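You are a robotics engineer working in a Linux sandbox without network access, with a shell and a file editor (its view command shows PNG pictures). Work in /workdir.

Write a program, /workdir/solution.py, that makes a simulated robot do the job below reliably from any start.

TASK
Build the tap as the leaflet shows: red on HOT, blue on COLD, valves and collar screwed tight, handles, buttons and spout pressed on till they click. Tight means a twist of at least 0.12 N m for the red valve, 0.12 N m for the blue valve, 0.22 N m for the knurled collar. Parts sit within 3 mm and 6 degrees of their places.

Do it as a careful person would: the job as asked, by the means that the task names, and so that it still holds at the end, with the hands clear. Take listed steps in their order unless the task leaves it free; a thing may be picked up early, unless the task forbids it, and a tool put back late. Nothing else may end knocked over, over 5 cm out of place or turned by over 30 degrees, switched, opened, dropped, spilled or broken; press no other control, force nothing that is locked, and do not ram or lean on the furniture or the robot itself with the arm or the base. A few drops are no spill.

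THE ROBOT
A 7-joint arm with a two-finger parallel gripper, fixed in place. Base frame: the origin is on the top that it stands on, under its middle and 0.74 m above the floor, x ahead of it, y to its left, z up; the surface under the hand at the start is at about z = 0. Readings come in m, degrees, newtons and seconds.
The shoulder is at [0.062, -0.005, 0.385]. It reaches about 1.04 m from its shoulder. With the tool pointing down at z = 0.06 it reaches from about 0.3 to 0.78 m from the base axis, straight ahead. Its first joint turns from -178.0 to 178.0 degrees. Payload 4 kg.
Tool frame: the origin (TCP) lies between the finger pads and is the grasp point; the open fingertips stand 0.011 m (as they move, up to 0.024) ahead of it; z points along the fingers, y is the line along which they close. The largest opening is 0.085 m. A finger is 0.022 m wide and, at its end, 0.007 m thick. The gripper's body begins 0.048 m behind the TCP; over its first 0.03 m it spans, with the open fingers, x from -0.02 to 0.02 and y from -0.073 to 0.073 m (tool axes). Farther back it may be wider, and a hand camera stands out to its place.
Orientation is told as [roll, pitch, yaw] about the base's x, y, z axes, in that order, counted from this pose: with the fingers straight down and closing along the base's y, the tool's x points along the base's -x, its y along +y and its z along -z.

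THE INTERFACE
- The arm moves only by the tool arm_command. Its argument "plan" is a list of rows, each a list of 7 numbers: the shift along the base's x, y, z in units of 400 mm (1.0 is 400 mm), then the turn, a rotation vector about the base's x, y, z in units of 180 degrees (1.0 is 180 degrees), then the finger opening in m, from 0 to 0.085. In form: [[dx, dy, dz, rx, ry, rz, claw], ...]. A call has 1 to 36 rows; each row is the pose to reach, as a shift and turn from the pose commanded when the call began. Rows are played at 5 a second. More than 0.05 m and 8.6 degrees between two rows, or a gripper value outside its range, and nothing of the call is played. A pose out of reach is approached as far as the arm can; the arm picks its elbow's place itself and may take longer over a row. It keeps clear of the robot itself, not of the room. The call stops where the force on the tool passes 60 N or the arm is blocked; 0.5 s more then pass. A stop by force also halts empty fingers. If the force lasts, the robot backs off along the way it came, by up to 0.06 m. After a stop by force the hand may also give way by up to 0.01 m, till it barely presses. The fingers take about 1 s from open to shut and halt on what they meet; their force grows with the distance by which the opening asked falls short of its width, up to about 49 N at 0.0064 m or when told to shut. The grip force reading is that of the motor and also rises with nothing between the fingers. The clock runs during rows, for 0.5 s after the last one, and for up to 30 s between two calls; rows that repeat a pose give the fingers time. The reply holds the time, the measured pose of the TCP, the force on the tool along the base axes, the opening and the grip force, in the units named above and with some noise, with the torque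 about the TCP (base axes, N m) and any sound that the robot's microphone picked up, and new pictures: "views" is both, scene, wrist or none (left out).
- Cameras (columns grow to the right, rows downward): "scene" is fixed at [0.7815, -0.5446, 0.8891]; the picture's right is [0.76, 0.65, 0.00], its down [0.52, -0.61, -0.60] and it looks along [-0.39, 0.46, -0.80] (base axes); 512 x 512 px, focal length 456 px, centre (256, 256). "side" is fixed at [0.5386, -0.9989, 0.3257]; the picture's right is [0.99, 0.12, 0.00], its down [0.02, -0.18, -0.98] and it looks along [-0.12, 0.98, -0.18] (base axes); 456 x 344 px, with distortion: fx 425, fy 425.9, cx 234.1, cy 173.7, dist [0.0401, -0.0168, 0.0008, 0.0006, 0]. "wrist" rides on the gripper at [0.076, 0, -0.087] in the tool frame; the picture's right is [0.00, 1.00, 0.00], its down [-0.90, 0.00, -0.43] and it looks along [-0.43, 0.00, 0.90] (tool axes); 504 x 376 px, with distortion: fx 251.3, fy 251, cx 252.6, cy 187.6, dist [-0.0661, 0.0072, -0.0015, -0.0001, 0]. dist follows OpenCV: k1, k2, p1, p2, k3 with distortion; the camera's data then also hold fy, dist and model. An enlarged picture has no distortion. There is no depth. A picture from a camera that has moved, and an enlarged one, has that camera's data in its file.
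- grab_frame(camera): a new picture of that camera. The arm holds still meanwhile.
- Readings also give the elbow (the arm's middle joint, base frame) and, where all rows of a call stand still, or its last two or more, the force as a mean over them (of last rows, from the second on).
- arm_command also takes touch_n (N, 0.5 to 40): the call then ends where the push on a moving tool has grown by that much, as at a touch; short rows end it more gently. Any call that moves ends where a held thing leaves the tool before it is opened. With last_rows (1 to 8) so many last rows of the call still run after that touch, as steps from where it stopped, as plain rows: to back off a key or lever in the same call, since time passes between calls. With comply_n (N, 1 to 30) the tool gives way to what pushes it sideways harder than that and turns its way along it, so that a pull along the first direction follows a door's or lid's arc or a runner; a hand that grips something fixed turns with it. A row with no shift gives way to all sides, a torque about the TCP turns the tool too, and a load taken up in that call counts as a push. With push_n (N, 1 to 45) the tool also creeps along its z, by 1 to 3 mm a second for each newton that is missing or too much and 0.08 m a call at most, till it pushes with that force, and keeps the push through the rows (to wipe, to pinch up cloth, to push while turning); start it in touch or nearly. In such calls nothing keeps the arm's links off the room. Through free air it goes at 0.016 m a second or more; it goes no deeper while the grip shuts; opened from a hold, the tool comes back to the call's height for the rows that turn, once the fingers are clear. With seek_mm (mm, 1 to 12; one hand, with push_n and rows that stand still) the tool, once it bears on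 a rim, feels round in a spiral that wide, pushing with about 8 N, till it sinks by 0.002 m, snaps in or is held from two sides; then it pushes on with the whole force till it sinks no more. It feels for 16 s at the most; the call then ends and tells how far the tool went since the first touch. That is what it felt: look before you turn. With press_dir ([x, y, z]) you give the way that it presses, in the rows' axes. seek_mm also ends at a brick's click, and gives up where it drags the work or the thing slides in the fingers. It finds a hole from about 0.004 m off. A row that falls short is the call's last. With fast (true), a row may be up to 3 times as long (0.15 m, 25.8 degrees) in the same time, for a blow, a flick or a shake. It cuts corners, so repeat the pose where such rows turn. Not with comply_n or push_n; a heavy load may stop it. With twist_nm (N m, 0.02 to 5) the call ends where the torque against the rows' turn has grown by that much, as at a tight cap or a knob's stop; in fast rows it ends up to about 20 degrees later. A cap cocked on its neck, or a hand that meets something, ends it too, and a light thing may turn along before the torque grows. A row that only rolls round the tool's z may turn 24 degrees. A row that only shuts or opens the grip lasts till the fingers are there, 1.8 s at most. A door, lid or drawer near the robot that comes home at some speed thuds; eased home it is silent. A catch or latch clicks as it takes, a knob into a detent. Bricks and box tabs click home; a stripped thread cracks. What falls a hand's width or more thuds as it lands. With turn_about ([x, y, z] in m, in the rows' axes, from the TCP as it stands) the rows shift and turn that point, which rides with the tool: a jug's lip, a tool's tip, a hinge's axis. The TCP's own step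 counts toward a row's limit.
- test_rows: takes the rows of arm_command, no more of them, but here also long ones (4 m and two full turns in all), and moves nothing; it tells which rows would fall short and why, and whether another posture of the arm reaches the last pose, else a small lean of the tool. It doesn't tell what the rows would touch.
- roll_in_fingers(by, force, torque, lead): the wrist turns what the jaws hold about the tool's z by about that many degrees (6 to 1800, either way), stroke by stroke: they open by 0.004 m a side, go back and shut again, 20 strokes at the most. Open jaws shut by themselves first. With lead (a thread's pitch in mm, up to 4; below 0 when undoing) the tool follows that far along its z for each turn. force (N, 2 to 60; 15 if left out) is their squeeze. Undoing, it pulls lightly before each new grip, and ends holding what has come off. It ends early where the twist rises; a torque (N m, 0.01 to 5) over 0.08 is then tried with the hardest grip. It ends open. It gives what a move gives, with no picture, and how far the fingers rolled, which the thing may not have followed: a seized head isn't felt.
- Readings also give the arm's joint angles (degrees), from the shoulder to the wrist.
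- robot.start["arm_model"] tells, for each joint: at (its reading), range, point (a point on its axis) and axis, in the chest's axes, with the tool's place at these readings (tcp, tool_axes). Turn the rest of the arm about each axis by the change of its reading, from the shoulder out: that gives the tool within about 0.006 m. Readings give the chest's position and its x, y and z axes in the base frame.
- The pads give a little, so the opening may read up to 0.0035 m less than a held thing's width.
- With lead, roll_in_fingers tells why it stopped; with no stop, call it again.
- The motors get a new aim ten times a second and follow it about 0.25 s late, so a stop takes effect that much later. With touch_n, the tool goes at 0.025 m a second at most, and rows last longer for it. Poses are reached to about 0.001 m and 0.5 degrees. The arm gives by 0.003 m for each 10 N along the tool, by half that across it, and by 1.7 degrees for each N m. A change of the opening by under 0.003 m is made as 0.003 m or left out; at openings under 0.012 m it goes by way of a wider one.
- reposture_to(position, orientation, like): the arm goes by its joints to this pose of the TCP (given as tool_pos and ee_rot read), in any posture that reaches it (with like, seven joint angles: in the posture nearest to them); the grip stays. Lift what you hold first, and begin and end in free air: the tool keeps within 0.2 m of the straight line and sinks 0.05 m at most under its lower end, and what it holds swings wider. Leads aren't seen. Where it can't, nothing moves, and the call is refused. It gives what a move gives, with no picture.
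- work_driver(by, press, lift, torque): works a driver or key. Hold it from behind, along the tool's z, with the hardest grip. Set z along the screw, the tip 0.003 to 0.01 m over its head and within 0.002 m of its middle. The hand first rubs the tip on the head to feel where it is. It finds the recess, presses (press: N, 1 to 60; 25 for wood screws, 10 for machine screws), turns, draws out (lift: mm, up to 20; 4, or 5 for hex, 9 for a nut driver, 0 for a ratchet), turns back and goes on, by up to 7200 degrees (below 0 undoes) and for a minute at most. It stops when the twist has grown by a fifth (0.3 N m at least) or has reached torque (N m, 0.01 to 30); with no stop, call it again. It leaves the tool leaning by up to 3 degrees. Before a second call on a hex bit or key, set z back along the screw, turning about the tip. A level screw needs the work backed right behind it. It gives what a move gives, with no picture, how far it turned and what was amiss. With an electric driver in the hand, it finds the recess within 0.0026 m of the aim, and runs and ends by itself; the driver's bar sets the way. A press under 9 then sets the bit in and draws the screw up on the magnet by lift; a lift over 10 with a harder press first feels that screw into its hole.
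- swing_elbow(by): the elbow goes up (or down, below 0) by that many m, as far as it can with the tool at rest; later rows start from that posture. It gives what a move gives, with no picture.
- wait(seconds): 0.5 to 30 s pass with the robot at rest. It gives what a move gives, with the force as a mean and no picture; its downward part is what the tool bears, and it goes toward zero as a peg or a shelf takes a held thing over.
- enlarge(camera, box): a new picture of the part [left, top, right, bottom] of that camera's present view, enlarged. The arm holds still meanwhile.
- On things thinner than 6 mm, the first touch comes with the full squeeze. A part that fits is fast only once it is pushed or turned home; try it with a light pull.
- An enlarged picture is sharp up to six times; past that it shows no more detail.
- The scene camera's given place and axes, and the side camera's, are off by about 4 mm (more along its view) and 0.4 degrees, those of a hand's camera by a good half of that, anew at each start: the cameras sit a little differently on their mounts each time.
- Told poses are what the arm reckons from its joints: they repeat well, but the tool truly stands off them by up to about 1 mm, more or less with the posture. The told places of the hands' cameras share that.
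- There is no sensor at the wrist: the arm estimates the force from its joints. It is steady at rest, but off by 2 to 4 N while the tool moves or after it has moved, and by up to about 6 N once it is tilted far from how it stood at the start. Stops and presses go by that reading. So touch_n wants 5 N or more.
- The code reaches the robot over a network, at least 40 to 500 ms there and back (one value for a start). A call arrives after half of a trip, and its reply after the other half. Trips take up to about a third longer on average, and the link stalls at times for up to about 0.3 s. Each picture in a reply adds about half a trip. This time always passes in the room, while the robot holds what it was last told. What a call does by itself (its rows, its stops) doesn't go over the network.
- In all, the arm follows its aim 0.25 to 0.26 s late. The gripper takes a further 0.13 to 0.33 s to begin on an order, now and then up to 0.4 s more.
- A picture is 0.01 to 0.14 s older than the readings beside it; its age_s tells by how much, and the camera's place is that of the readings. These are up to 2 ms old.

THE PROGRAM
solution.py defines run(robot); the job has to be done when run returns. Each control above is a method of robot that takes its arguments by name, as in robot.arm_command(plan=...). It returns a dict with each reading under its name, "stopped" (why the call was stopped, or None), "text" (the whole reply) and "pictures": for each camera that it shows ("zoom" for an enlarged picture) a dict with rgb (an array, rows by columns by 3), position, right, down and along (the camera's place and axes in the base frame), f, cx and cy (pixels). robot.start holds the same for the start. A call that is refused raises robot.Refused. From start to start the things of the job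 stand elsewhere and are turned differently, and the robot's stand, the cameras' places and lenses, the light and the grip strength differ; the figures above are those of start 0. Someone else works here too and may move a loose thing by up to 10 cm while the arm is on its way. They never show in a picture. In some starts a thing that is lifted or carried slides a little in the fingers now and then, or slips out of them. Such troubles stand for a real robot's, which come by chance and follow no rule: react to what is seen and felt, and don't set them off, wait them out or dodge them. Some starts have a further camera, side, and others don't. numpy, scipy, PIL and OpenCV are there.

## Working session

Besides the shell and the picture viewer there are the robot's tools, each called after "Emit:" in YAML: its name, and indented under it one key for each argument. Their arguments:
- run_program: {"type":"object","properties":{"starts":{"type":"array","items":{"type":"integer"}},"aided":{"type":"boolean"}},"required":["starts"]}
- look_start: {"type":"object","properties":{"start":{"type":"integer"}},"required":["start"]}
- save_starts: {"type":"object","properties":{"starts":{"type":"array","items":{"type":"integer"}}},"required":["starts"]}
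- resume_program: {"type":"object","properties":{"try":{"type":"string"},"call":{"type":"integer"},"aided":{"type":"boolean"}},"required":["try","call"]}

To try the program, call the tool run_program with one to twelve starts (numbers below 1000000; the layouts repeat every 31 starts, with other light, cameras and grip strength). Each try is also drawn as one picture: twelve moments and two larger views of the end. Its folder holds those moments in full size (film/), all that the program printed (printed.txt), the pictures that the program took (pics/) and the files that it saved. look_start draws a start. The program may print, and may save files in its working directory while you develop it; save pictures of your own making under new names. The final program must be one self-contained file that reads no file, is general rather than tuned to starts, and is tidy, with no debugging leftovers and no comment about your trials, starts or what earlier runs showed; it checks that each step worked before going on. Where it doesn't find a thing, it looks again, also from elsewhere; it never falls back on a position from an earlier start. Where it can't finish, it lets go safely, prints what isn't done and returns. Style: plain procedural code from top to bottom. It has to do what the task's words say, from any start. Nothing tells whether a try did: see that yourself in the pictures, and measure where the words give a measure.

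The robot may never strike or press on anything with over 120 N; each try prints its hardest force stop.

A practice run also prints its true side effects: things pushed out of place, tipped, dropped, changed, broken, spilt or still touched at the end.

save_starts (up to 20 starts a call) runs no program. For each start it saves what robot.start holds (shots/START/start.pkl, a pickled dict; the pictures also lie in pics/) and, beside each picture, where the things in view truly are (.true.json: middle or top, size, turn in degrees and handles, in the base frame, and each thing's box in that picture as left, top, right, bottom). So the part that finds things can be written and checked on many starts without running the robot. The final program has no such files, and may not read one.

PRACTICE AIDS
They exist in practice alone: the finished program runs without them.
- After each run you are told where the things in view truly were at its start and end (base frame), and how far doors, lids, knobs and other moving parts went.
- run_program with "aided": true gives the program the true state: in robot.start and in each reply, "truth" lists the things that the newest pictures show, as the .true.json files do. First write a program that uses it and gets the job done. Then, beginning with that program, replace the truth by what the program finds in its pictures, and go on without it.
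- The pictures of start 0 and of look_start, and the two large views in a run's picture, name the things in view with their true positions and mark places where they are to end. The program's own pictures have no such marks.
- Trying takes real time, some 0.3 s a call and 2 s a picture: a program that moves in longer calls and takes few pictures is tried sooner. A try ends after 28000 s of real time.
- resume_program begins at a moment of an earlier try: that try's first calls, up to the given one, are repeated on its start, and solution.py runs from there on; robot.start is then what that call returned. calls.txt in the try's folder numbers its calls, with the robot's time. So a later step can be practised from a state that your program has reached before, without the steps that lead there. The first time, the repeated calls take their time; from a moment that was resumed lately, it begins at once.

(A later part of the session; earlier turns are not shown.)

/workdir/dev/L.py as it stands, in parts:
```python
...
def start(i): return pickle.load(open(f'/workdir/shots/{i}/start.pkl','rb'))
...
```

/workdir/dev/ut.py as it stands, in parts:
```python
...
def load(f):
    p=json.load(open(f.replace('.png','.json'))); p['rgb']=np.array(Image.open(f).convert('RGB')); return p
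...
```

```bash
cd /workdir; cat dev/L.py; cat dev/c3.py; cat dev/c4.py; cat dev/base.py
```

```text
import glob,json,sys,os,pickle
src=''.join(open(f).read() for f in sorted(glob.glob('/workdir/src/[a-y]_*.py')))
exec(compile(src,'/tmp/all.py','exec')); open('/tmp/all.py','w').write(src)
from PIL import Image
np.set_printoptions(precision=4,suppress=True,linewidth=200)
def loadp(f):
    p=json.load(open(f.replace('.png','.json'))); p['rgb']=np.array(Image.open(f).convert('RGB')); return p
def loadv(f,cal=np.eye(4)):
    p=loadp(f); return new_view(p,camera_pose(p)@cal,common_colour(p['rgb']))
def overlay(view,meshes,k=2,cover=None,sp=3):
    im=cv2.resize(view.rgb,None,fx=k,fy=k,interpolation=cv2.INTER_CUBIC)
    for m in meshes:
        pts,n=contour(view,m,sp,cover)
        if len(pts)==0: continue
        uv=pixels(view,pts); o,w=edge_offsets(view,uv,n,1.0)
        for (u,v),ww in zip(uv*k,w):
            cv2.circle(im,(int((u-.5)*16),int((v-.5)*16)),12,(0,255,0) if ww>0.4 else (255,0,255),-1,cv2.LINE_AA,4)
    return im
def montage(ims,out='/tmp/a.png',cols=3,labels=None):
    h=max(i.shape[0] for i in ims); w=max(i.shape[1] for i in ims)
    rows=(len(ims)+cols-1)//cols
    M=np.zeros((rows*h,cols*w,3),np.uint8)
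    for k,i in enumerate(ims):
        if labels is not None:
            i=np.ascontiguousarray(i).copy(); cv2.putText(i,str(labels[k]),(4,16),0,0.5,(0,0,0),3); cv2.putText(i,str(labels[k]),(4,16),0,0.5,(255,255,0),1)
        M[(k//cols)*h:(k//cols)*h+i.shape[0],(k%cols)*w:(k%cols)*w+i.shape[1]]=i
    Image.fromarray(M).save(out)
def truth(i):
    T={}
    for c in ['scene','wrist','side']:
        try:
            for t in json.load(open(f'/workdir/shots/{i}/pics/000_{c}.true.json'))['things']:
                T[(t['name'],tuple(t['centre']))]=t
        except FileNotFoundError: pass
    return list(T.values())
def start(i): return pickle.load(open(f'/workdir/shots/{i}/start.pkl','rb'))
def tap_guess(i):
    sp=[t for t in truth(i) if 'swan' in t['name']][0]
    return shift(*sp['centre'][:2],0)@turn(Z,sp['yaw'])@shift(0.25,0.0055,0)
_c=np.load('/workdir/dev/cal0.npy'); CAL0=shift(_c[:3])@turn(_c[3:6],180/math.pi)

def undist(p):
    if p.get('dist') is None: return p
    K=np.array([[p['f'],0,p['cx']-.5],[0,p.get('fy',p['f']),p['cy']-.5],[0,0,1]]); K2=K.copy(); K2[1,1]=p['f']
    return dict(p,rgb=cv2.undistort(p['rgb'],K,np.array(p['dist']),None,K2),dist=None)
def startv(i,cam):
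    p=undist(start(i)['pictures'][cam]); return new_view(p,camera_pose(p),common_colour(p['rgb']))
def tap_true(i): return tap_guess(i)@shift(0,-0.0023,0)
from L import *
import time
TR=joined(body_mesh(8),wood_mesh(280,100,20)); TF=joined(body_mesh(24),wood_mesh(280,100,20)); LM=leaflet_mesh()
ims=[]
FLAT=[.01,.01,.002,.2,.2,3]
for i in range(16):
    v=startv(i,'scene'); t=time.time(); T=tap_true(i)
    B=blobs(v,BRASS,.045,.007,.09)
    res=sorted([search(v,TR,[shift(*b[:2],0)@turn(Z,a) for a in range(0,180,12)],.007,.07) for b in B[:12]],key=lambda r:-r[0])
    P,q=fit([v],TF,res[0][1],FLAT,start=.006); D=inverse(T)@P
    far=[r[0] for r in res if norm(r[1][:3,3]-T[:3,3])>.04]
    print(i,len(B),'tap %.2f false %.2f q %.2f c %.2f'%(res[0][0],max(far),q,colour_match(v,placed(TF,P))),D[:3,3],'%.1f'%heading(D[:,0]),'%.1fs'%(time.time()-t),end='  ')
    P=P if abs(heading(D[:,0]))<90 else P@turn(Z,180)
    t=time.time()
    hide(v,placed(TF,P),1)
    res=sorted([search(v,LM,[P@shift(x,y,0)@turn(Z,a) for a in range(-32,33,4)],.008,.1) for x in (-.1,.1) for y in (.2,.4)],key=lambda r:-r[0])
    r=search(v,LM,[res[0][1]@turn(Z,a) for a in np.arange(-6,6.1,1.5)],.004,.1)
    Q,q=fit([v],LM,r[1],FLAT,start=.004); D=inverse(T)@Q
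    print('leaf',np.round([r[0] for r in res],2),'%.2f q %.2f'%(r[0],q),D[:3,3],'%.1f'%heading(D[:,0]),'%.1fs'%(time.time()-t))
    ims.append(overlay(v,[placed(TF,P),placed(LM,Q)],1))
montage(ims,cols=4)
from L import *
import time
TF=joined(body_mesh(24),wood_mesh(280,100,20)); LM=leaflet_mesh()
parts=[new_part(*a) for a in [('valve',RED,-90),('valve',BLUE,90),('handle',RED,-90),('handle',BLUE,90),('button',RED,-90),('button',BLUE,90),('shroud',BRASS,-90),('collar',BRASS,0),('liner',WHITE,0),('spout',BRASS,0)]]
LEAF={0:(.0387,.294,11.7),1:(.062,.283,2.5),2:(.04,.24,0),3:(-.027,.313,-.7),4:(-.067,.306,15),5:(.007,.318,4.6),7:(.07,.3,-13),8:(-.06,.312,0),9:(.006,.298,4.6),10:(.034,.273,-4),11:(-.034,.297,8.5),12:(.075,.277,-2.7),13:(-.055,.279,12),14:(.034,.284,-2),15:(.03,.316,-11.7)}
def leaf(i):
    l=[t for t in truth(i) if t['name']=='leaflet']
    return shift(*l[0]['centre'][:2],0)@turn(Z,l[0]['yaw']) if l else tap_true(i)@shift(*LEAF[i][:2],0)@turn(Z,LEAF[i][2])
def tr(i,p):
    col={RED:'red',BLUE:'blue'}.get(p.paint,'')
    key={'valve':'valve','spout':'swan'}.get(p.kind,p.kind)
    return [t for t in truth(i) if key in t['name'] and col in t['name'] and (p.kind!='valve' or 'shroud' not in t['name'])]
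if __name__=='__main__':
  cam=sys.argv[1]
  for i in range(16):
    v=startv(i,cam); t=time.time()
    P,q=fit([v],TF,tap_true(i),[.01,.01,.002,.2,.2,1],start=.008); Q,q=fit([v],LM,leaf(i),[.01,.01,.002,.2,.2,1],start=.008)
    cover=joined(placed(joined(body_mesh(12),wood_mesh(280,100,20)),P),placed(LM,Q))
    hide(v,placed(joined(body_mesh(12),labels_mesh()),P),1); hide(v,placed(LM,Q),1)
    out=[]
    for p in parts:
        res=spot(v,p,p.rests)[:6]; T=tr(i,p); good=[]; bad=[]
        for s,pose in res:
            pose,e=fit([v],p.mesh,pose,[.004,.004,.001,1,1,6],.0025,cover=cover); c=colour_match(v,placed(p.mesh,pose),cover)
            m=carry(pose,middle_of(p.mesh))
            (good if any(norm(m[:2]-t_['centre'][:2])<.019 for t_ in T) else bad).append((s,e,c))
        vis=any(in_picture(v,pixels(v,np.array(t_['centre'])),10) for t_ in T)
        f=lambda r:'%2d/%2d/%2d'%tuple(min(99,100*x) for x in r)
        out.append((f(good[0]) if good else '--------' if vis else '        ')+'|'+(f(max(bad,key=lambda r:r[0]+r[1])) if bad else '        '))
    print('%2d'%i,' '.join(out),'%.0f'%(time.time()-t),flush=True)
import math, pickle, time
import numpy as np, cv2
from scipy.spatial.transform import Rotation as Rot
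R0 = np.diag([-1.0, 1.0, -1.0])
def rotv(v): return Rot.from_rotvec(np.asarray(v, float)).as_matrix()
def rz(d): return rotv([0, 0, math.radians(d)])
def tool_R(r): return Rot.from_euler('xyz', r['ee_rot'], degrees=True).as_matrix() @ R0
def down(yaw, tilt=0): return rz(yaw) @ rotv([0, -math.radians(tilt), 0]) @ R0
def cam_R(p): return np.array([p['right'], p['down'], p['along']], float).T
def cam_K(p): return np.array([[p['f'], 0, p['cx']], [0, p.get('fy', p['f']), p['cy']], [0, 0, 1.0]])
def project(p, X):
    X = np.atleast_2d(np.asarray(X, float))
    c = (X - np.array(p['position'])) @ cam_R(p)
    x, y = c[:, 0] / c[:, 2], c[:, 1] / c[:, 2]
    if p.get('dist') is not None:
        k1, k2, p1, p2, k3 = p['dist']; r2 = x*x + y*y
        g = 1 + k1*r2 + k2*r2*r2 + k3*r2**3
        x, y = x*g + 2*p1*x*y + p2*(r2 + 2*x*x), y*g + p1*(r2 + 2*y*y) + 2*p2*x*y
    return np.stack([p['f']*x + p['cx'], p.get('fy', p['f'])*y + p['cy']], 1)
def rays(p, uv):
    uv = np.atleast_2d(np.asarray(uv, float))
    d = np.array(p['dist'], float) if p.get('dist') is not None else np.zeros(5)
    n = cv2.undistortPointsIter(uv[:, None], cam_K(p), d, None, None, (3, 30, 1e-9))[:, 0]
    v = np.c_[n, np.ones(len(n))] @ cam_R(p).T
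    return v / np.linalg.norm(v, axis=1)[:, None]
def on_plane(p, uv, z):
    v = rays(p, uv); o = np.array(p['position'])
    return o + v * ((z - o[2]) / v[:, 2])[:, None]
def triang(obs):
    A = np.zeros((3, 3)); b = np.zeros(3)
    for p, uv in obs:
        v = rays(p, uv)[0]; M = np.eye(3) - np.outer(v, v); A += M; b += M @ np.array(p['position'])
    return np.linalg.solve(A, b)
S = {}
def note(r, tag=''):
    S['r'] = r
    print(tag, 't=%.1f' % r['time'], r['tool_pos'], r['ee_rot'], 'F', r['force'], 'T', r['ft_torque'], 'w', r['gripper_width'], r['finger_force'], 'J', r['joint angles'], r['stopped'] or '')
    extra = [l for l in r['text'].split('\n') if l.split(':')[0] not in ('time','tool_pos','ee_rot','force','ft_torque','gripper_width','finger_force','joint angles','elbow','chest position','chest axes')]
    if extra: print('     >>', ' | '.join(extra))
    return r
def begin(robot):
    S['robot'] = robot; S['r'] = robot.start; S['grip'] = 0.085
def pos(): return np.array(S['r']['tool_pos'])
def ori(): return tool_R(S['r'])
def move(p=None, R=None, grip=None, step=0.04, turn=8.0, hold=0, tag='move', rv=None, **kw):
    if grip is not None: S['grip'] = grip
    d = np.zeros(3) if p is None else np.asarray(p, float) - pos()
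    if rv is None:
        rv = np.zeros(3) if R is None else Rot.from_matrix(R @ ori().T).as_rotvec()
    n = max(1, math.ceil(np.linalg.norm(d) / step), math.ceil(np.degrees(np.linalg.norm(rv)) / turn))
    done = 0
    while done < n:
        m = min(36 - hold, n - done)
        rows = [list(d * k / n / 0.4) + list(rv * k / n / math.pi) + [S['grip']] for k in range(1, m + 1)]
        done += m
        if done == n: rows += [rows[-1]] * hold
        r = note(S['robot'].arm_command(plan=rows, **kw), tag)
        if r['stopped']: break
    return r
def zoom(X, size, cam='wrist', pic=None):
    p = pic or S['robot'].grab_frame(camera=cam)['pictures'][cam]
    uv = project(p, X)[0]; h = size / np.linalg.norm(np.array(X) - p['position']) * p['f'] / 2
    H, W = p['rgb'].shape[:2]
    box = [max(0, uv[0] - h*W/H), max(0, uv[1] - h), min(W, uv[0] + h*W/H), min(H, uv[1] + h)]
    r = S['robot'].enlarge(camera=cam, box=[int(round(b)) for b in box])
    return r['pictures']['zoom']
```

```bash
cd /workdir; cat dev/ex.py dev/e10.py dev/e11.py dev/e12.py dev/k1.py; cat dev/b1.py; cat runs/013_start2/printed.txt | cut -c1-420 | tail -60
```

```text
def tip(w): return 0.011+math.sqrt(0.0575**2-(w/2-0.0066)**2)-0.0448
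def T(name,r=None):
    return [t for t in (r or S['robot'].start)['truth'] if name in t['name']]
def inhand(box=(168,190,336,316)):
    r=S['robot'].enlarge(camera='wrist',box=list(box))
    print('   truth:',[(t['name'],t['centre'],t['yaw'],t['tilt']) for t in r.get('truth',[])])
def exact(p,R,**kw):
    move(p,R,views='none',**kw); 
    for i in range(2):
        if np.linalg.norm(pos()-p)>0.0004: move(p,R,views='none',tag='fix')
C=np.array([0.4506,0.0438,0]); U=rz(45)[:,0]; V=rz(45)[:,1]; Z=np.array([0,0,1.])
def pick(c,yaw,w,tipz):
    R=down(yaw); g=np.array([c[0],c[1],tipz+tip(w)])
    move([*pos()[:2],0.2],views='none',grip=min(0.085,w+0.016))
    move([*c[:2],0.2],R,views='none')
    exact(g+Z*0.04,R)
    exact(g,R,step=0.02)
    move(grip=0.0,views='none'); inhand()
    move(g*[1,1,0]+Z*0.2,views='none')
    return g[2]
def push(n,**kw):
    return note(S['robot'].arm_command(plan=[[0,0,0,0,0,0,S['grip']]]*kw.pop('rows',10),push_n=n,views='none',**kw),'push')
def run(robot):
    begin(robot); S['grip']=0.045
    H=np.array([0.3886,-0.0214,0]); M=H+0.09*U+[0.0003,0.0003,0]
    sp=np.array([0.278,-0.137,0.081])+[0.001,-0.001,0]
    ax=Z*math.cos(math.radians(3))-V*math.sin(math.radians(3)); 
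    foot=sp*[1,1,0]+0.057*V+Z*0.0048
    h=0.107
    move(foot+0.25*ax,down(225),views='none')
    R=down(315,3); print(R[:,2],ax)
    move(foot+0.25*ax,R,views='none')
    exact(foot+(h+0.05)*ax,R); inhand((126,100,378,288))
    exact(foot+h*ax,R,step=0.01); inhand((126,100,378,288))
    move(grip=0,views='none'); inhand((126,100,378,288))
    move(pos()+ax*0.06,step=0.01,views='none'); inhand((126,100,378,288))
    move(pos()*[1,1,0]+Z*(h+0.16),down(315),views='none')
    move(M+Z*(h+0.16),down(315),views='none')
    exact(M+Z*(h+0.105),down(315)); inhand((126,100,378,288)); inhand((200,130,304,208))
    zoom(M+Z*0.15,0.25,'side'); zoom(M+Z*0.10,0.08,'side')
    move(M+Z*(h+0.05),step=0.002,touch_n=6,views='none',tag='spout'); print('bottom',pos()[2]-h); inhand((126,100,378,288))
    for n in (10,15,20,25,30,35,40,45):
        r=push(n,rows=10); print('bottom',pos()[2]-h); inhand((126,100,378,288))
        if 'heard' in r['text']: break
    zoom(M+Z*0.15,0.25,'side')
def spin(step,n,tag):
    for k in range(n):
        r=S['robot'].arm_command(plan=[[0,0,0,0,0,step/180,S['grip']]],views='none'); S['r']=r
        print(tag,r['ee_rot'][2],r['ft_torque'][2],r['force'][2],r['joint angles'][6])
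def run(robot):
    begin(robot); S['grip']=0.0
    H=np.array([0.3886,-0.0214,0]); M=H+0.09*U+[0.0003,0.0003,0]
    spin(1.5,16,'undo'); spin(-1.5,17,'tighten')
    move(grip=0.06,views='none')
    spin(1.5,4,'free undo'); spin(-1.5,4,'free tighten')
    move(pos()+Z*0.15,down(135),views='none')
    sp=np.array([0.278,-0.137,0.081])+[0.001,-0.001,0]
    ax=Z*math.cos(math.radians(3))-V*math.sin(math.radians(3)); 
    foot=sp*[1,1,0]+0.057*V+Z*0.0048
    h=0.116; off=-0.004*V
    R=down(315,-15)
    r=robot.test_rows(plan=[list((foot+h*ax+off-pos())/0.4)+[0,0,0,0.045]]); print(r)
    r=robot.test_rows(plan=[list((foot+h*ax+off-pos()+Z*0.13)/0.4)+[0,0,0,0.045]]); print(r)
    e=Rot.from_matrix(R@R0.T).as_euler('xyz',degrees=True)
    note(robot.reposture_to(position=list(foot+h*ax+off-R[:,2]*0.12),orientation=list(e),like=[-25,10,0,130,0,50,160]),'rep')
    move(grip=0.045,views='none')
    exact(foot+h*ax+off-R[:,2]*0.05,R); inhand((126,100,378,288))
    exact(foot+h*ax+off,R,step=0.01); inhand((126,100,378,288))
    if np.linalg.norm(pos()-(foot+h*ax+off))>0.003: return
    move(grip=0,views='none'); inhand((126,100,378,288))
    move(pos()+ax*0.06,step=0.01,views='none'); inhand((126,100,378,288))
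    R=down(315,-12); M=M+off
    move(pos()*[1,1,0]+Z*(h+0.16),R,views='none')
    move(M+Z*(h+0.16),R,views='none')
    exact(M+Z*(h+0.105),R); inhand((126,100,378,288)); inhand((200,130,304,208))
    zoom(M+Z*0.15,0.25,'side'); zoom(M+Z*0.10,0.08,'side')
    move(M+Z*(h+0.05),step=0.002,touch_n=6,views='none',tag='spout'); print('bottom',pos()[2]-h); inhand((126,100,378,288))
    for n in (10,15,20,25,30,35,40,45):
        r=push(n,rows=10,press_dir=[0,0,-1]); print('bottom',pos()[2]-h); inhand((126,100,378,288))
        if 'heard' in r['text']: break
    zoom(M+Z*0.15,0.25,'side')
def run(robot):
    begin(robot)
    r=robot.enlarge(camera='wrist',box=[0,0,504,376]); print({k:v for k,v in r.items() if k!='pictures'}); print({k:v for k,v in r['pictures']['zoom'].items() if k!='rgb'}, r['pictures']['zoom']['rgb'].shape)
    r=robot.enlarge(camera='scene',box=[0,0,512,512]); print({k:v for k,v in r['pictures']['zoom'].items() if k!='rgb'}, r['pictures']['zoom']['rgb'].shape)
    r=robot.enlarge(camera='wrist',box=[100.5,50.2,200.5,150.7]); print({k:v for k,v in r['pictures']['zoom'].items() if k!='rgb'}, r['pictures']['zoom']['rgb'].shape)
    r=robot.enlarge(camera='wrist',box=[400,0,504,60]); print({k:v for k,v in r['pictures']['zoom'].items() if k!='rgb'}, r['pictures']['zoom']['rgb'].shape)
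    try:
        r=robot.enlarge(camera='wrist',box=[440,-30,554,60]); print({k:v for k,v in r['pictures']['zoom'].items() if k!='rgb'}, r['pictures']['zoom']['rgb'].shape)
    except robot.Refused as e: print('refused',e)
    def rep(p,R,like):
        e=Rot.from_matrix(R@R0.T).as_euler('xyz',degrees=True)
        try: note(robot.reposture_to(position=list(p),orientation=list(e),like=like),'rep')
        except robot.Refused as e: print('refused',e)
    rep([0.5,-0.06,0.33],down(45),[0,25,0,90,0,65,-135])
    rep([0.5,-0.06,0.33],down(55),[0,25,0,90,0,65,-125])
    rep([0.45,-0.3,0.3],down(55),[-35,25,0,90,0,65,-90])
    rep([0.45,-0.3,0.3],down(180),[-35,25,0,90,0,65,35])
    rep([0.45,-0.3,0.2],down(180),[-35,25,0,90,0,65,35])
    rep([0.45,0.3,0.3],down(180),[35,25,0,90,0,65,-35])
    rep([0.45,0.3,0.3],down(180),[35,25,0,90,170,-65,145])
    rep([0.45,0.3,0.3],down(180),[35,25,0,90,0,65,-35])
    rep([0.45,-0.3,0.2],down(-90,40),[-35,25,0,90,50,65,100])
from L import *
import re
rows=[]
for f in glob.glob('/workdir/runs/*/printed.txt'):
    for l in open(f):
        m=re.search(r't=[\d.]+ (\[.*?\]) (\[.*?\]) F .* J (\[.*?\])',l)
        if m: rows.append([eval(g) for g in m.groups()])
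for i in range(16):
    s=start(i); rows.append([s['tool_pos'],s['ee_rot'],s['joint angles']])
print(len(rows))
def fk(q,p):
    upper = shift(p[0],p[1],p[2]) @ turn(Z,q[0]) @ shift(0,p[6],0)@ turn(Y,q[1]) @ turn(Z,-q[2])
    fore = upper @ shift(0,p[7],p[3]) @ turn(Y,q[3]) @ turn(Z,-q[4])
    return fore @ shift(0,p[8],p[4]) @ turn(Y,q[5]) @ turn(Z,180-q[6]) @ shift(0,0,p[5])
def res(p): return np.array([fk(q,p)[:3,3]-x for x,e,q in rows]).ravel()
p0=[.06,0,.385,.4208,.3143,.3095,0,0,0]
print(np.abs(res(p0)).max(),res(p0).std())
print(max(norm(Rotation.from_matrix(fk(q,p0)[:3,:3].T@Rotation.from_euler('xyz',e,degrees=True).as_matrix()@np.diag([-1,1,-1])).as_rotvec(degrees=True)) for x,e,q in rows))
from scipy.optimize import least_squares
r=least_squares(res,p0); print(r.x,np.abs(r.fun).max())
for i in range(16):
    s=start(i); T=shift(s['tool_pos']); T[:3,:3]=Rotation.from_euler('xyz',s['ee_rot'],degrees=True).as_matrix()@np.diag([-1,1,-1])
    M=inverse(T)@camera_pose(s['pictures']['wrist'])
    print(i,s['tool_pos'],s['ee_rot'],s['joint angles'],M[:3,3],M[:3,2],round(s['pictures']['wrist']['f']),s['gripper_width'])
from shp import *
O=shift(0.0014,0.0013,-0.0008)
ims=[]
for v,T,col in [(V0(27),O@shift(0.61,-0.218,0)@turn(Z,-176),BLUE),(V0(30),O@shift(0.61,-0.218,0)@turn(Z,-176),BLUE),(V(4,68,CAL0),O@shift(.493,.077,0)@turn(Z,-177),RED),(V(8,118),shift(.609,.249,0),RED),(V(8,139),shift(.389,-.021,.112),RED),(V(5,73,CAL0),O@shift(0.61,-0.218,0)@turn(Z,-176),BLUE),(V(5,23,CAL0),O@shift(.493,.077,0)@turn(Z,-177),RED)]:
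    T,q=fit([v],button_mesh(col,32),T,[.003,.003,.001,1,1,.01],.003); print(q)
    g=np.arange(-10,10,.05); X_,Y_=np.meshgrid(g,-g)
    uv=pixels(v,carry(T,np.dstack([X_,Y_,0*X_+16])*MM))
    im=cv2.remap(v.rgb,(uv-.5).astype(np.float32),None,cv2.INTER_LINEAR)
    im[::20,::4]=0; im[::4,::20]=0; im[200]=0; im[:,200]=0
    ims.append(im)
montage(ims,cols=4)
free tighten 134.2 -0.24 0.0 -33.1
move t=506.1 [0.4528, 0.0415, 0.2469] [0.1, 0.3, 134.7] F [-0.5, 1.0, -0.9] T [-0.25, 0.04, -0.23] w 0.06 0.0 J [20.6, 23.5, 19.6, 110.7, -10.1, 47.3, -40.9] 
     >> joints allow a turn about the tool's z of: [190.0, -290.0]
{'stopped': None, 'text': 'would fall short: row 1 (row 1: joint 4 at its end (1 is at the shoulder); short by 0.046 m and 0.0 degrees; no clear posture reaches the last pose from here; it does with the tool turned by [-11.0, 11.0, 0.0] degrees about the base axes)', 'would fall short': 'row 1 (row 1: joint 4 at its end (1 is at the shoulder); short by 0.046 m and 0.0 degrees; no clear posture reaches the last pose f
{'stopped': None, 'text': 'every row is in reach', 'every row is in reach': '', 'truth': [{'name': 'valve shroud', 'centre': [0.7, 0.107, 0.01], 'size': [0.037, 0.037, 0.02], 'yaw': 97.0, 'tilt': 0, 'foot_top_z': [0.0, 0.02]}, {'name': 'valve shroud', 'centre': [0.389, -0.021, 0.08], 'size': [0.037, 0.037, 0.02], 'yaw': -171.0, 'tilt': 0, 'foot_top_z': [0.07, 0.09]}, {'name': 'white spout liner', 'centre': [0.453, 0.
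rep t=518.2 [0.2679, -0.1266, 0.2357] [-0.1, 15.3, -45.2] F [0.2, 0.2, 0.2] T [0.19, 0.18, -0.13] w 0.06 0.0 J [-37.7, 18.5, -3.5, 124.2, -2.1, 52.4, 170.6] 
move t=519.6 [0.2678, -0.1267, 0.2357] [0.3, 15.0, -45.1] F [0.2, -0.2, 0.4] T [0.2, 0.2, -0.12] w 0.0452 0.1 J [-38.1, 18.3, -3.5, 124.4, -2.4, 52.1, 171.2] 
     >> mean force: [0.17, -0.16, 0.34] | joints allow a turn about the tool's z of: [360.0, -100.0]
move t=521.5 [0.2554, -0.1143, 0.1699] [-0.4, 14.9, -44.8] F [-0.9, 1.2, -0.7] T [-0.24, 0.02, -0.07] w 0.0452 0.0 J [-43.7, 27.4, -12.6, 131.4, 4.8, 36.4, 162.7] 
     >> joints allow a turn about the tool's z of: [360.0, -100.0]
fix t=522.4 [0.2552, -0.1145, 0.1686] [-0.2, 15.3, -45.3] F [-1.0, 1.0, -0.5] T [-0.22, 0.04, -0.09] w 0.0452 0.0 J [-44.2, 27.9, -12.7, 131.2, 4.4, 36.6, 163.0] 
     >> joints allow a turn about the tool's z of: [360.0, -100.0]
fix t=523.4 [0.2543, -0.1138, 0.1689] [0.3, 15.0, -44.5] F [-0.9, -0.1, -0.2] T [-0.08, -0.03, -0.22] w 0.0452 0.0 J [-46.1, 27.9, -15.0, 131.6, 5.8, 36.1, 162.2] 
     >> joints allow a turn about the tool's z of: [360.0, -100.0]
   truth: [('valve shroud', [0.7, 0.107, 0.01], 97.0, 0), ('valve shroud', [0.389, -0.021, 0.08], -171.0, 0), ('white spout liner', [0.453, 0.043, 0.076], -61.0, 0), ('red cross handle', [0.389, -0.021, 0.104], -135.0, 0), ('red index button', [0.389, -0.021, 0.118], -55.0, 0), ('blue valve', [0.526, -0.017, 0.012], -66.0, 90), ('blue cross handle', [0.797, 0.028, 0.011], 121.0, 0), ('blue index button', [0.567, -0.0
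move t=525.4 [0.2456, -0.1047, 0.1208] [0.0, 14.8, -45.1] F [-0.9, -0.1, -0.2] T [-0.03, 0.02, 0.12] w 0.0452 0.1 J [-45.2, 36.1, -15.1, 135.7, 13.3, 24.2, 153.9] 
     >> joints allow a turn about the tool's z of: [360.0, -90.0]
   truth: [('valve shroud', [0.7, 0.107, 0.01], 97.0, 0), ('valve shroud', [0.389, -0.021, 0.08], -171.0, 0), ('white spout liner', [0.453, 0.043, 0.076], -61.0, 0), ('red cross handle', [0.389, -0.021, 0.104], -135.0, 0), ('red index button', [0.389, -0.021, 0.118], -55.0, 0), ('blue valve', [0.526, -0.017, 0.012], -66.0, 90), ('blue cross handle', [0.797, 0.028, 0.011], 121.0, 0), ('blue index button', [0.567, -0.0
move t=527.8 [0.2458, -0.1048, 0.1211] [0.0, 14.7, -45.1] F [-0.9, -0.3, 0.4] T [0.02, 0.07, 0.12] w 0.0209 40.7 J [-45.2, 36.0, -15.0, 135.7, 13.3, 24.2, 153.9] 
     >> mean force: [-0.92, -0.26, -0.09] | joints allow a turn about the tool's z of: [360.0, -90.0]
   truth: [('valve shroud', [0.7, 0.107, 0.01], 97.0, 0), ('valve shroud', [0.389, -0.021, 0.08], -171.0, 0), ('white spout liner', [0.453, 0.043, 0.076], -61.0, 0), ('red cross handle', [0.389, -0.021, 0.104], -135.0, 0), ('red index button', [0.389, -0.021, 0.118], -55.0, 0), ('blue valve', [0.526, -0.017, 0.012], -66.0, 90), ('blue cross handle', [0.797, 0.028, 0.011], 121.0, 0), ('blue index button', [0.567, -0.0
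move t=530.0 [0.2477, -0.106, 0.1807] [0.0, 14.8, -45.1] F [-1.0, 0.6, -2.5] T [-0.06, 0.04, -0.24] w 0.0209 40.5 J [-50.5, 25.8, -21.3, 132.7, 8.6, 37.8, 157.4] 
     >> joints allow a turn about the tool's z of: [360.0, -110.0]
   truth: [('valve shroud', [0.7, 0.107, 0.01], 97.0, 0), ('valve shroud', [0.389, -0.021, 0.08], -171.0, 0), ('white spout liner', [0.453, 0.043, 0.076], -61.0, 0), ('red cross handle', [0.389, -0.021, 0.104], -135.0, 0), ('red index button', [0.389, -0.021, 0.118], -55.0, 0), ('blue valve', [0.526, -0.017, 0.012], -66.0, 90), ('blue cross handle', [0.797, 0.028, 0.011], 121.0, 0), ('blue index button', [0.567, -0.0
move t=531.9 [0.248, -0.1069, 0.2761] [0.2, 12.1, -45.1] F [-0.6, -0.2, -1.6] T [0.13, 0.0, -0.16] w 0.0209 41.0 J [-56.5, 9.4, -25.8, 126.6, 1.1, 56.6, 164.7] 
     >> joints allow a turn about the tool's z of: [350.0, -10.0]
move t=534.0 [0.4562, 0.0408, 0.2752] [-0.4, 11.8, -45.2] F [-1.2, 0.2, -2.7] T [-0.07, -0.21, -0.1] w 0.0209 41.1 J [-21.0, 30.0, -30.2, 98.5, 6.2, 63.0, 124.9] 
     >> joints allow a turn about the tool's z of: [360.0, -110.0]
move t=535.1 [0.4551, 0.0387, 0.2214] [0.0, 12.2, -45.1] F [-1.0, 0.6, -2.0] T [-0.08, -0.01, -0.15] w 0.0209 40.3 J [-20.6, 34.8, -29.0, 102.8, 8.2, 54.3, 124.6] 
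     >> joints allow a turn about the tool's z of: [360.0, -110.0]
fix t=536.1 [0.4555, 0.0402, 0.2211] [0.5, 12.0, -44.5] F [-1.1, 0.4, -2.3] T [0.0, -0.04, -0.25] w 0.0209 40.9 J [-20.7, 34.7, -29.2, 103.0, 8.3, 53.7, 125.0] 
     >> joints allow a turn about the tool's z of: [360.0, -110.0]
fix t=537.0 [0.4555, 0.0393, 0.2208] [-0.3, 12.0, -45.2] F [-0.8, 0.1, -2.2] T [0.14, -0.04, -0.33] w 0.0209 41.2 J [-20.2, 34.8, -28.7, 102.6, 8.5, 54.3, 124.2] 
     >> joints allow a turn about the tool's z of: [360.0, -110.0]
   truth: [('valve shroud', [0.7, 0.107, 0.01], 97.0, 0), ('valve shroud', [0.389, -0.021, 0.08], -171.0, 0), ('white spout liner', [0.453, 0.043, 0.076], -61.0, 0), ('red cross handle', [0.389, -0.021, 0.104], -135.0, 0), ('red index button', [0.389, -0.021, 0.118], -55.0, 0), ('blue valve', [0.526, -0.017, 0.012], -66.0, 90), ('blue cross handle', [0.797, 0.028, 0.011], 121.0, 0), ('blue index button', [0.567, -0.0
   truth: [('valve shroud', [0.7, 0.107, 0.01], 97.0, 0), ('valve shroud', [0.389, -0.021, 0.08], -171.0, 0), ('white spout liner', [0.453, 0.043, 0.076], -61.0, 0), ('red cross handle', [0.389, -0.021, 0.104], -135.0, 0), ('red index button', [0.389, -0.021, 0.118], -55.0, 0), ('blue valve', [0.526, -0.017, 0.012], -66.0, 90), ('blue cross handle', [0.797, 0.028, 0.011], 121.0, 0), ('blue index button', [0.567, -0.0
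spout t=545.2 [0.4548, 0.0398, 0.1706] [-0.2, 11.9, -45.2] F [-1.1, 0.6, 0.2] T [-0.05, 0.09, -0.08] w 0.0209 41.1 J [-17.9, 39.7, -25.6, 105.4, 10.0, 46.5, 123.8] stopped in row 28: the force on the tool changed by as much as was asked; the commanded pose now lies on the row's line, as far along as the tool got
     >> joints allow a turn about the tool's z of: [360.0, -100.0] | stopped in row 28: the force on the tool changed by as much as was asked; the commanded pose now lies on the row's line, as far along as the tool got
bottom 0.054599999999999996
   truth: [('valve shroud', [0.7, 0.107, 0.01], 97.0, 0), ('valve shroud', [0.389, -0.021, 0.08], -171.0, 0), ('white spout liner', [0.453, 0.043, 0.075], -61.0, 0), ('red cross handle', [0.389, -0.021, 0.104], -135.0, 0), ('red index button', [0.389, -0.021, 0.118], -55.0, 0), ('blue valve', [0.526, -0.017, 0.012], -66.0, 90), ('blue cross handle', [0.797, 0.028, 0.011], 121.0, 0), ('blue index button', [0.567, -0.0
push t=548.3 [0.4557, 0.0396, 0.1703] [-0.2, 11.9, -45.2] F [-1.6, 0.3, 6.8] T [-0.05, 0.18, -0.13] w 0.0209 41.0 J [-18.0, 39.8, -25.7, 105.4, 10.1, 46.5, 123.9] 
     >> mean force: [-2.05, 0.43, 7.65] | joints allow a turn about the tool's z of: [360.0, -100.0]
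bottom 0.0543
   truth: [('valve shroud', [0.7, 0.107, 0.01], 97.0, 0), ('valve shroud', [0.389, -0.021, 0.08], -171.0, 0), ('white spout liner', [0.453, 0.043, 0.076], -61.0, 0), ('red cross handle', [0.389, -0.021, 0.104], -135.0, 0), ('red index button', [0.389, -0.021, 0.118], -55.0, 0), ('blue valve', [0.526, -0.017, 0.012], -66.0, 90), ('blue cross handle', [0.797, 0.028, 0.011], 121.0, 0), ('blue index button', [0.567, -0.0
push t=551.4 [0.4559, 0.0395, 0.1702] [-0.2, 11.9, -45.2] F [-2.4, 0.1, 13.3] T [-0.04, 0.25, -0.13] w 0.0209 40.6 J [-17.9, 39.8, -25.7, 105.3, 10.1, 46.5, 123.8] 
     >> mean force: [-2.34, 0.2, 13.01] | joints allow a turn about the tool's z of: [360.0, -100.0]
bottom 0.054199999999999984
   truth: [('valve shroud', [0.7, 0.107, 0.01], 97.0, 0), ('valve shroud', [0.389, -0.021, 0.08], -171.0, 0), ('white spout liner', [0.453, 0.043, 0.076], -61.0, 0), ('red cross handle', [0.389, -0.021, 0.104], -135.0, 0), ('red index button', [0.389, -0.021, 0.118], -55.0, 0), ('blue valve', [0.526, -0.017, 0.012], -66.0, 90), ('blue cross handle', [0.797, 0.028, 0.011], 121.0, 0), ('blue index button', [0.567, -0.0
push t=554.4 [0.4562, 0.0394, 0.1701] [-0.3, 12.0, -45.2] F [-3.5, -0.1, 18.0] T [-0.05, 0.33, -0.13] w 0.0209 40.6 J [-17.9, 39.9, -25.7, 105.1, 10.2, 46.7, 123.8] 
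     >> mean force: [-3.58, 0.01, 18.09] | joints allow a turn about the tool's z of: [360.0, -100.0]
bottom 0.054099999999999995
   truth: [('valve shroud', [0.7, 0.107, 0.01], 97.0, 0), ('valve shroud', [0.389, -0.021, 0.08], -171.0, 0), ('white spout liner', [0.453, 0.043, 0.076], -61.0, 0), ('red cross handle', [0.389, -0.021, 0.104], -135.0, 0), ('red index button', [0.389, -0.021, 0.118], -55.0, 0), ('blue valve', [0.526, -0.017, 0.012], -66.0, 90), ('blue cross handle', [0.797, 0.028, 0.011], 121.0, 0), ('blue index button', [0.567, -0.0
push t=557.5 [0.4565, 0.0395, 0.17] [-0.4, 11.9, -45.1] F [-4.8, 0.0, 22.5] T [-0.1, 0.34, -0.07] w 0.0209 41.0 J [-17.8, 40.0, -25.6, 105.0, 10.3, 46.8, 123.7] 
     >> mean force: [-4.74, -0.33, 22.99] | joints allow a turn about the tool's z of: [360.0, -100.0]
bottom 0.054000000000000006
   truth: [('valve shroud', [0.7, 0.107, 0.01], 97.0, 0), ('valve shroud', [0.389, -0.021, 0.08], -171.0, 0), ('white spout liner', [0.453, 0.043, 0.076], -61.0, 0), ('red cross handle', [0.389, -0.021, 0.104], -135.0, 0), ('red index button', [0.389, -0.021, 0.118], -55.0, 0), ('blue valve', [0.526, -0.017, 0.012], -66.0, 90), ('blue cross handle', [0.797, 0.028, 0.011], 121.0, 0), ('blue index button', [0.567, -0.0
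push t=560.5 [0.4546, 0.0397, 0.1688] [-0.2, 11.9, -45.1] F [-7.7, -1.2, 29.8] T [0.09, 0.34, -0.29] w 0.0209 41.1 J [-18.0, 39.9, -25.7, 105.6, 10.3, 46.1, 123.7] 
     >> mean force: [-6.68, -0.54, 27.9] | joints allow a turn about the tool's z of: [360.0, -100.0] | heard: snap
bottom 0.0528
   truth: [('valve shroud', [0.7, 0.107, 0.01], 97.0, 0), ('valve shroud', [0.389, -0.021, 0.08], -171.0, 0), ('white spout liner', [0.453, 0.043, 0.076], -61.0, 0), ('red cross handle', [0.389, -0.021, 0.104], -135.0, 0), ('red index button', [0.389, -0.021, 0.118], -55.0, 0), ('blue valve', [0.526, -0.017, 0.012], -66.0, 90), ('blue cross handle', [0.797, 0.028, 0.011], 121.0, 0), ('blue index button', [0.567, -0.0
```

View /workdir/start0/pics/000_scene.png

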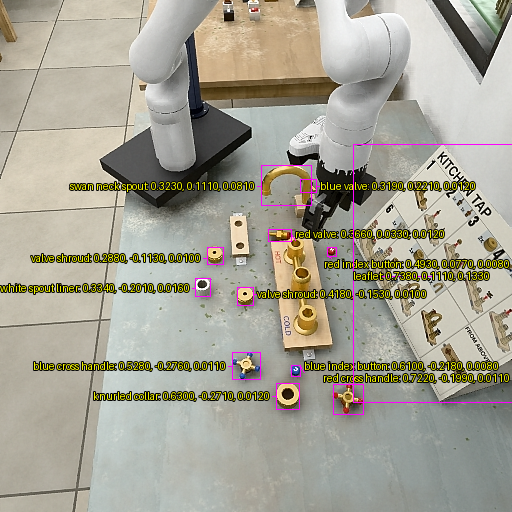

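```bash
cd /workdir; ls runs/013_start2 runs/013_start2/film runs/013_start2/pics | head -80; cat shots/0/pics/000_scene.true.json | head -c 3000; python -c "
import pickle
s=pickle.load(open('shots/0/start.pkl','rb'))
print({k:v for k,v in s.items() if k not in('pictures',)})
for c,p in s['pictures'].items(): print(c,{k:v for k,v in p.items() if k!='rgb'})
"
```

```text
runs/013_start2:
calls.txt
film
film.png
pics
printed.txt
solution.py

runs/013_start2/film:
00_350s.png
01_414s.png
02_414s.png
03_458s.png
04_458s.png
05_483s.png
06_483s.png
07_518s.png
08_518s.png
09_548s.png
10_548s.png
11_562s.png

runs/013_start2/pics:
240_zoom.json
240_zoom.png
293_zoom.json
293_zoom.png
295_zoom.json
295_zoom.png
297_zoom.json
297_zoom.png
299_zoom.json
299_zoom.png
305_zoom.json
305_zoom.png
306_zoom.json
306_zoom.png
307_side.json
307_side.png
308_zoom.json
308_zoom.png
309_side.json
309_side.png
310_zoom.json
310_zoom.png
312_zoom.json
312_zoom.png
315_zoom.json
315_zoom.png
317_zoom.json
317_zoom.png
319_zoom.json
319_zoom.png
321_zoom.json
321_zoom.png
323_zoom.json
323_zoom.png
324_side.json
324_side.png
325_zoom.json
325_zoom.png
{"time_s": 0.0, "things": [{"name": "valve shroud", "centre": [0.418, -0.153, 0.01], "size": [0.037, 0.037, 0.02], "yaw": -159.0, "tilt": 0, "foot_top_z": [0.0, 0.02], "box": [237, 287, 253, 305]}, {"name": "valve shroud", "centre": [0.288, -0.113, 0.01], "size": [0.037, 0.037, 0.02], "yaw": -117.0, "tilt": 0, "foot_top_z": [0.0, 0.02], "box": [207, 247, 223, 264]}, {"name": "white spout liner", "centre": [0.334, -0.201, 0.016], "size": [0.032, 0.032, 0.031], "yaw": -24.0, "tilt": 0, "foot_top_z": [0.0, 0.031], "box": [195, 278, 210, 296]}, {"name": "red valve", "centre": [0.366, 0.033, 0.012], "size": [0.028, 0.024, 0.056], "yaw": -64.0, "tilt":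 99, "foot_top_z": [-0.004, 0.029], "box": [268, 229, 291, 241]}, {"name": "red cross handle", "centre": [0.722, -0.199, 0.011], "size": [0.058, 0.058, 0.022], "yaw": 116.0, "tilt": 0, "foot_top_z": [0.0, 0.022], "box": [333, 384, 363, 414]}, {"name": "red index button", "centre": [0.493, 0.077, 0.008], "size": [0.019, 0.019, 0.016], "yaw": -177.0, "tilt": 0, "foot_top_z": [0.0, 0.016], "box": [327, 247, 336, 256]}, {"name": "blue valve", "centre": [0.319, 0.221, 0.012], "size": [0.028, 0.024, 0.056], "yaw": 71.0, "tilt": 90, "foot_top_z": [0.0, 0.024], "box": [300, 179, 316, 192]}, {"name": "blue cross handle", "centre": [0.528, -0.276, 0.011], "size": [0.058, 0.058, 0.022], "yaw": 23.0, "tilt": 0, "foot_top_z": [0.0, 0.022], "box": [232, 352, 260, 379]}, {"name": "blue index button", "centre": [0.61, -0.218, 0.008], "size": [0.019, 0.019, 0.016], "yaw": -176.0, "tilt": 0, "foot_top_z": [0.0, 0.016], "box": [291, 365, 300, 376]}, {"name": "knurled collar", "centre": [0.63, -0.271, 0.012], "size": [0.043, 0.043, 0.024], "yaw": -135.0, "tilt": 0, "foot_top_z": [0.0, 0.024], "box": [276, 383, 299, 409]}, {"name": "swan neck spout", "centre": [0.323, 0.111, 0.081], "size": [0.024, 0.126, 0.158], "yaw": -45.0, "tilt": 3, "foot_top_z": [-0.001, 0.163], "box": [261, 165, 311, 205]}, {"name": "leaflet", "centre": [0.738, 0.111, 0.133], "size": [0.42, 0.193, 0.265], "yaw": -33.0, "tilt": 0, "foot_top_z": [0.0, 0.265], "box": [353, 144, 512, 402]}]}{'stopped': None, 'text': 'time: 0.0\ntool_pos: [0.5404, -0.0589, 0.2811]\nee_rot: [0.0, 0.0, 0.1]\nforce: [0.0, 0.0, 0.0]\nft_torque: [0.0, 0.0, 0.0]\ngripper_width: 0.0853\nfinger_force: 0.1\njoint angles: [20.4, 35.1, 44.5, 91.0, -26.4, 64.8, -149.6]\nelbow: [0.293, 0.079, 0.7271]\nchest position: [0.0, 0.0, 0.3847]\nchest axes: [[1.0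, 0.0002, 0.0], [-0.0002, 1.0, 0.0], [0.0, 0.0, 1.0]]', 'time': 0.0, 'tool_pos': [0.5404, -0.0589, 0.2811], 'ee_rot': [0.0, 0.0, 0.1], 'force': [0.0, 0.0, 0.0], 'ft_torque': [0.0, 0.0, 0.0], 'gripper_width': 0.0853, 'finger_force': 0.1, 'joint angles': [20.4, 35.1, 44.5, 91.0, -26.4, 64.8, -149.6], 'elbow': [0.293, 0.079, 0.7271], 'chest position': [0.0, 0.0, 0.3847], 'chest axes': [[1.0, 0.0002, 0.0], [-0.0002, 1.0, 0.0], [0.0, 0.0, 1.0]], 'arm_model': {'at': [20.41, 35.09, 44.5, 91.04, -26.43, 64.83, -149.62], 'range': [[-175.0, 175.0], [-126.0, 126.0], [-175.0, 175.0], [2.0, 145.0], [-175.0, 175.0], [-117.0, 117.0], [-175.0, 175.0]], 'point': [[0.06, 0.0, -0.1283], [0.0619, -0.005, 0.0], [0.1774, 0.0312, 0.1722], [0.2926, 0.0789, 0.3418], [0.4574, -0.0108, 0.2506], [0.5402, -0.0591, 0.2056], [0.5404, -0.059, 0.0382]], 'axis': [[0.0, 0.0, 1.0], [-0.3487, 0.9372, 0.0], [-0.5388, -0.2005, -0.8182], [0.2888, 0.8685, -0.4029], [-0.7815, 0.4569, 0.4248], [0.5048, 0.8633, 0.0001], [-0.0005, 0.0002, 1.0]], 'slides': [False, False, False, False, False, False, False], 'tcp': [0.5405, -0.059, -0.1039], 'tool_axes': [[-1.0, -0.001, -0.0005], [-0.001, 1.0, -0.0002], [0.0005, -0.0002, -1.0]]}}
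scene {'position': array([ 0.7815, -0.5446,  0.8891]), 'right': array([0.7634, 0.646 , 0.    ]), 'down': array([ 0.5184, -0.6126, -0.5966]), 'along': array([-0.3854,  0.4555, -0.8025]), 'f': 456.2, 'cx': 256.0, 'cy': 256.0, 'age_s': 0.107}
wrist {'position': array([ 0.4657, -0.0581,  0.3675]), 'right': array([-1.4e-03,  1.0e+00, -5.0e-04]), 'down': array([0.9021, 0.0015, 0.4316]), 'along': array([ 4.316e-01,  2.000e-04, -9.021e-01]), 'f': 251.3, 'cx': 252.6, 'cy': 187.6, 'fy': 251.0, 'dist': array([-0.0661,  0.0072, -0.0015, -0.0001,  0.    ]), 'model': 'radial', 'age_s': 0.096}
side {'position': array([ 0.5386, -0.9989,  0.3257]), 'right': array([0.9922, 0.1244, 0.    ]), 'down': array([ 0.0224, -0.179 , -0.9836]), 'along': array([-0.1224,  0.976 , -0.1804]), 'f': 425.0, 'cx': 234.1, 'cy': 173.7, 'fy': 425.9, 'dist': array([ 0.0401, -0.0168,  0.0008,  0.0006,  0.    ]), 'model': 'radial', 'age_s': 0.11}
```

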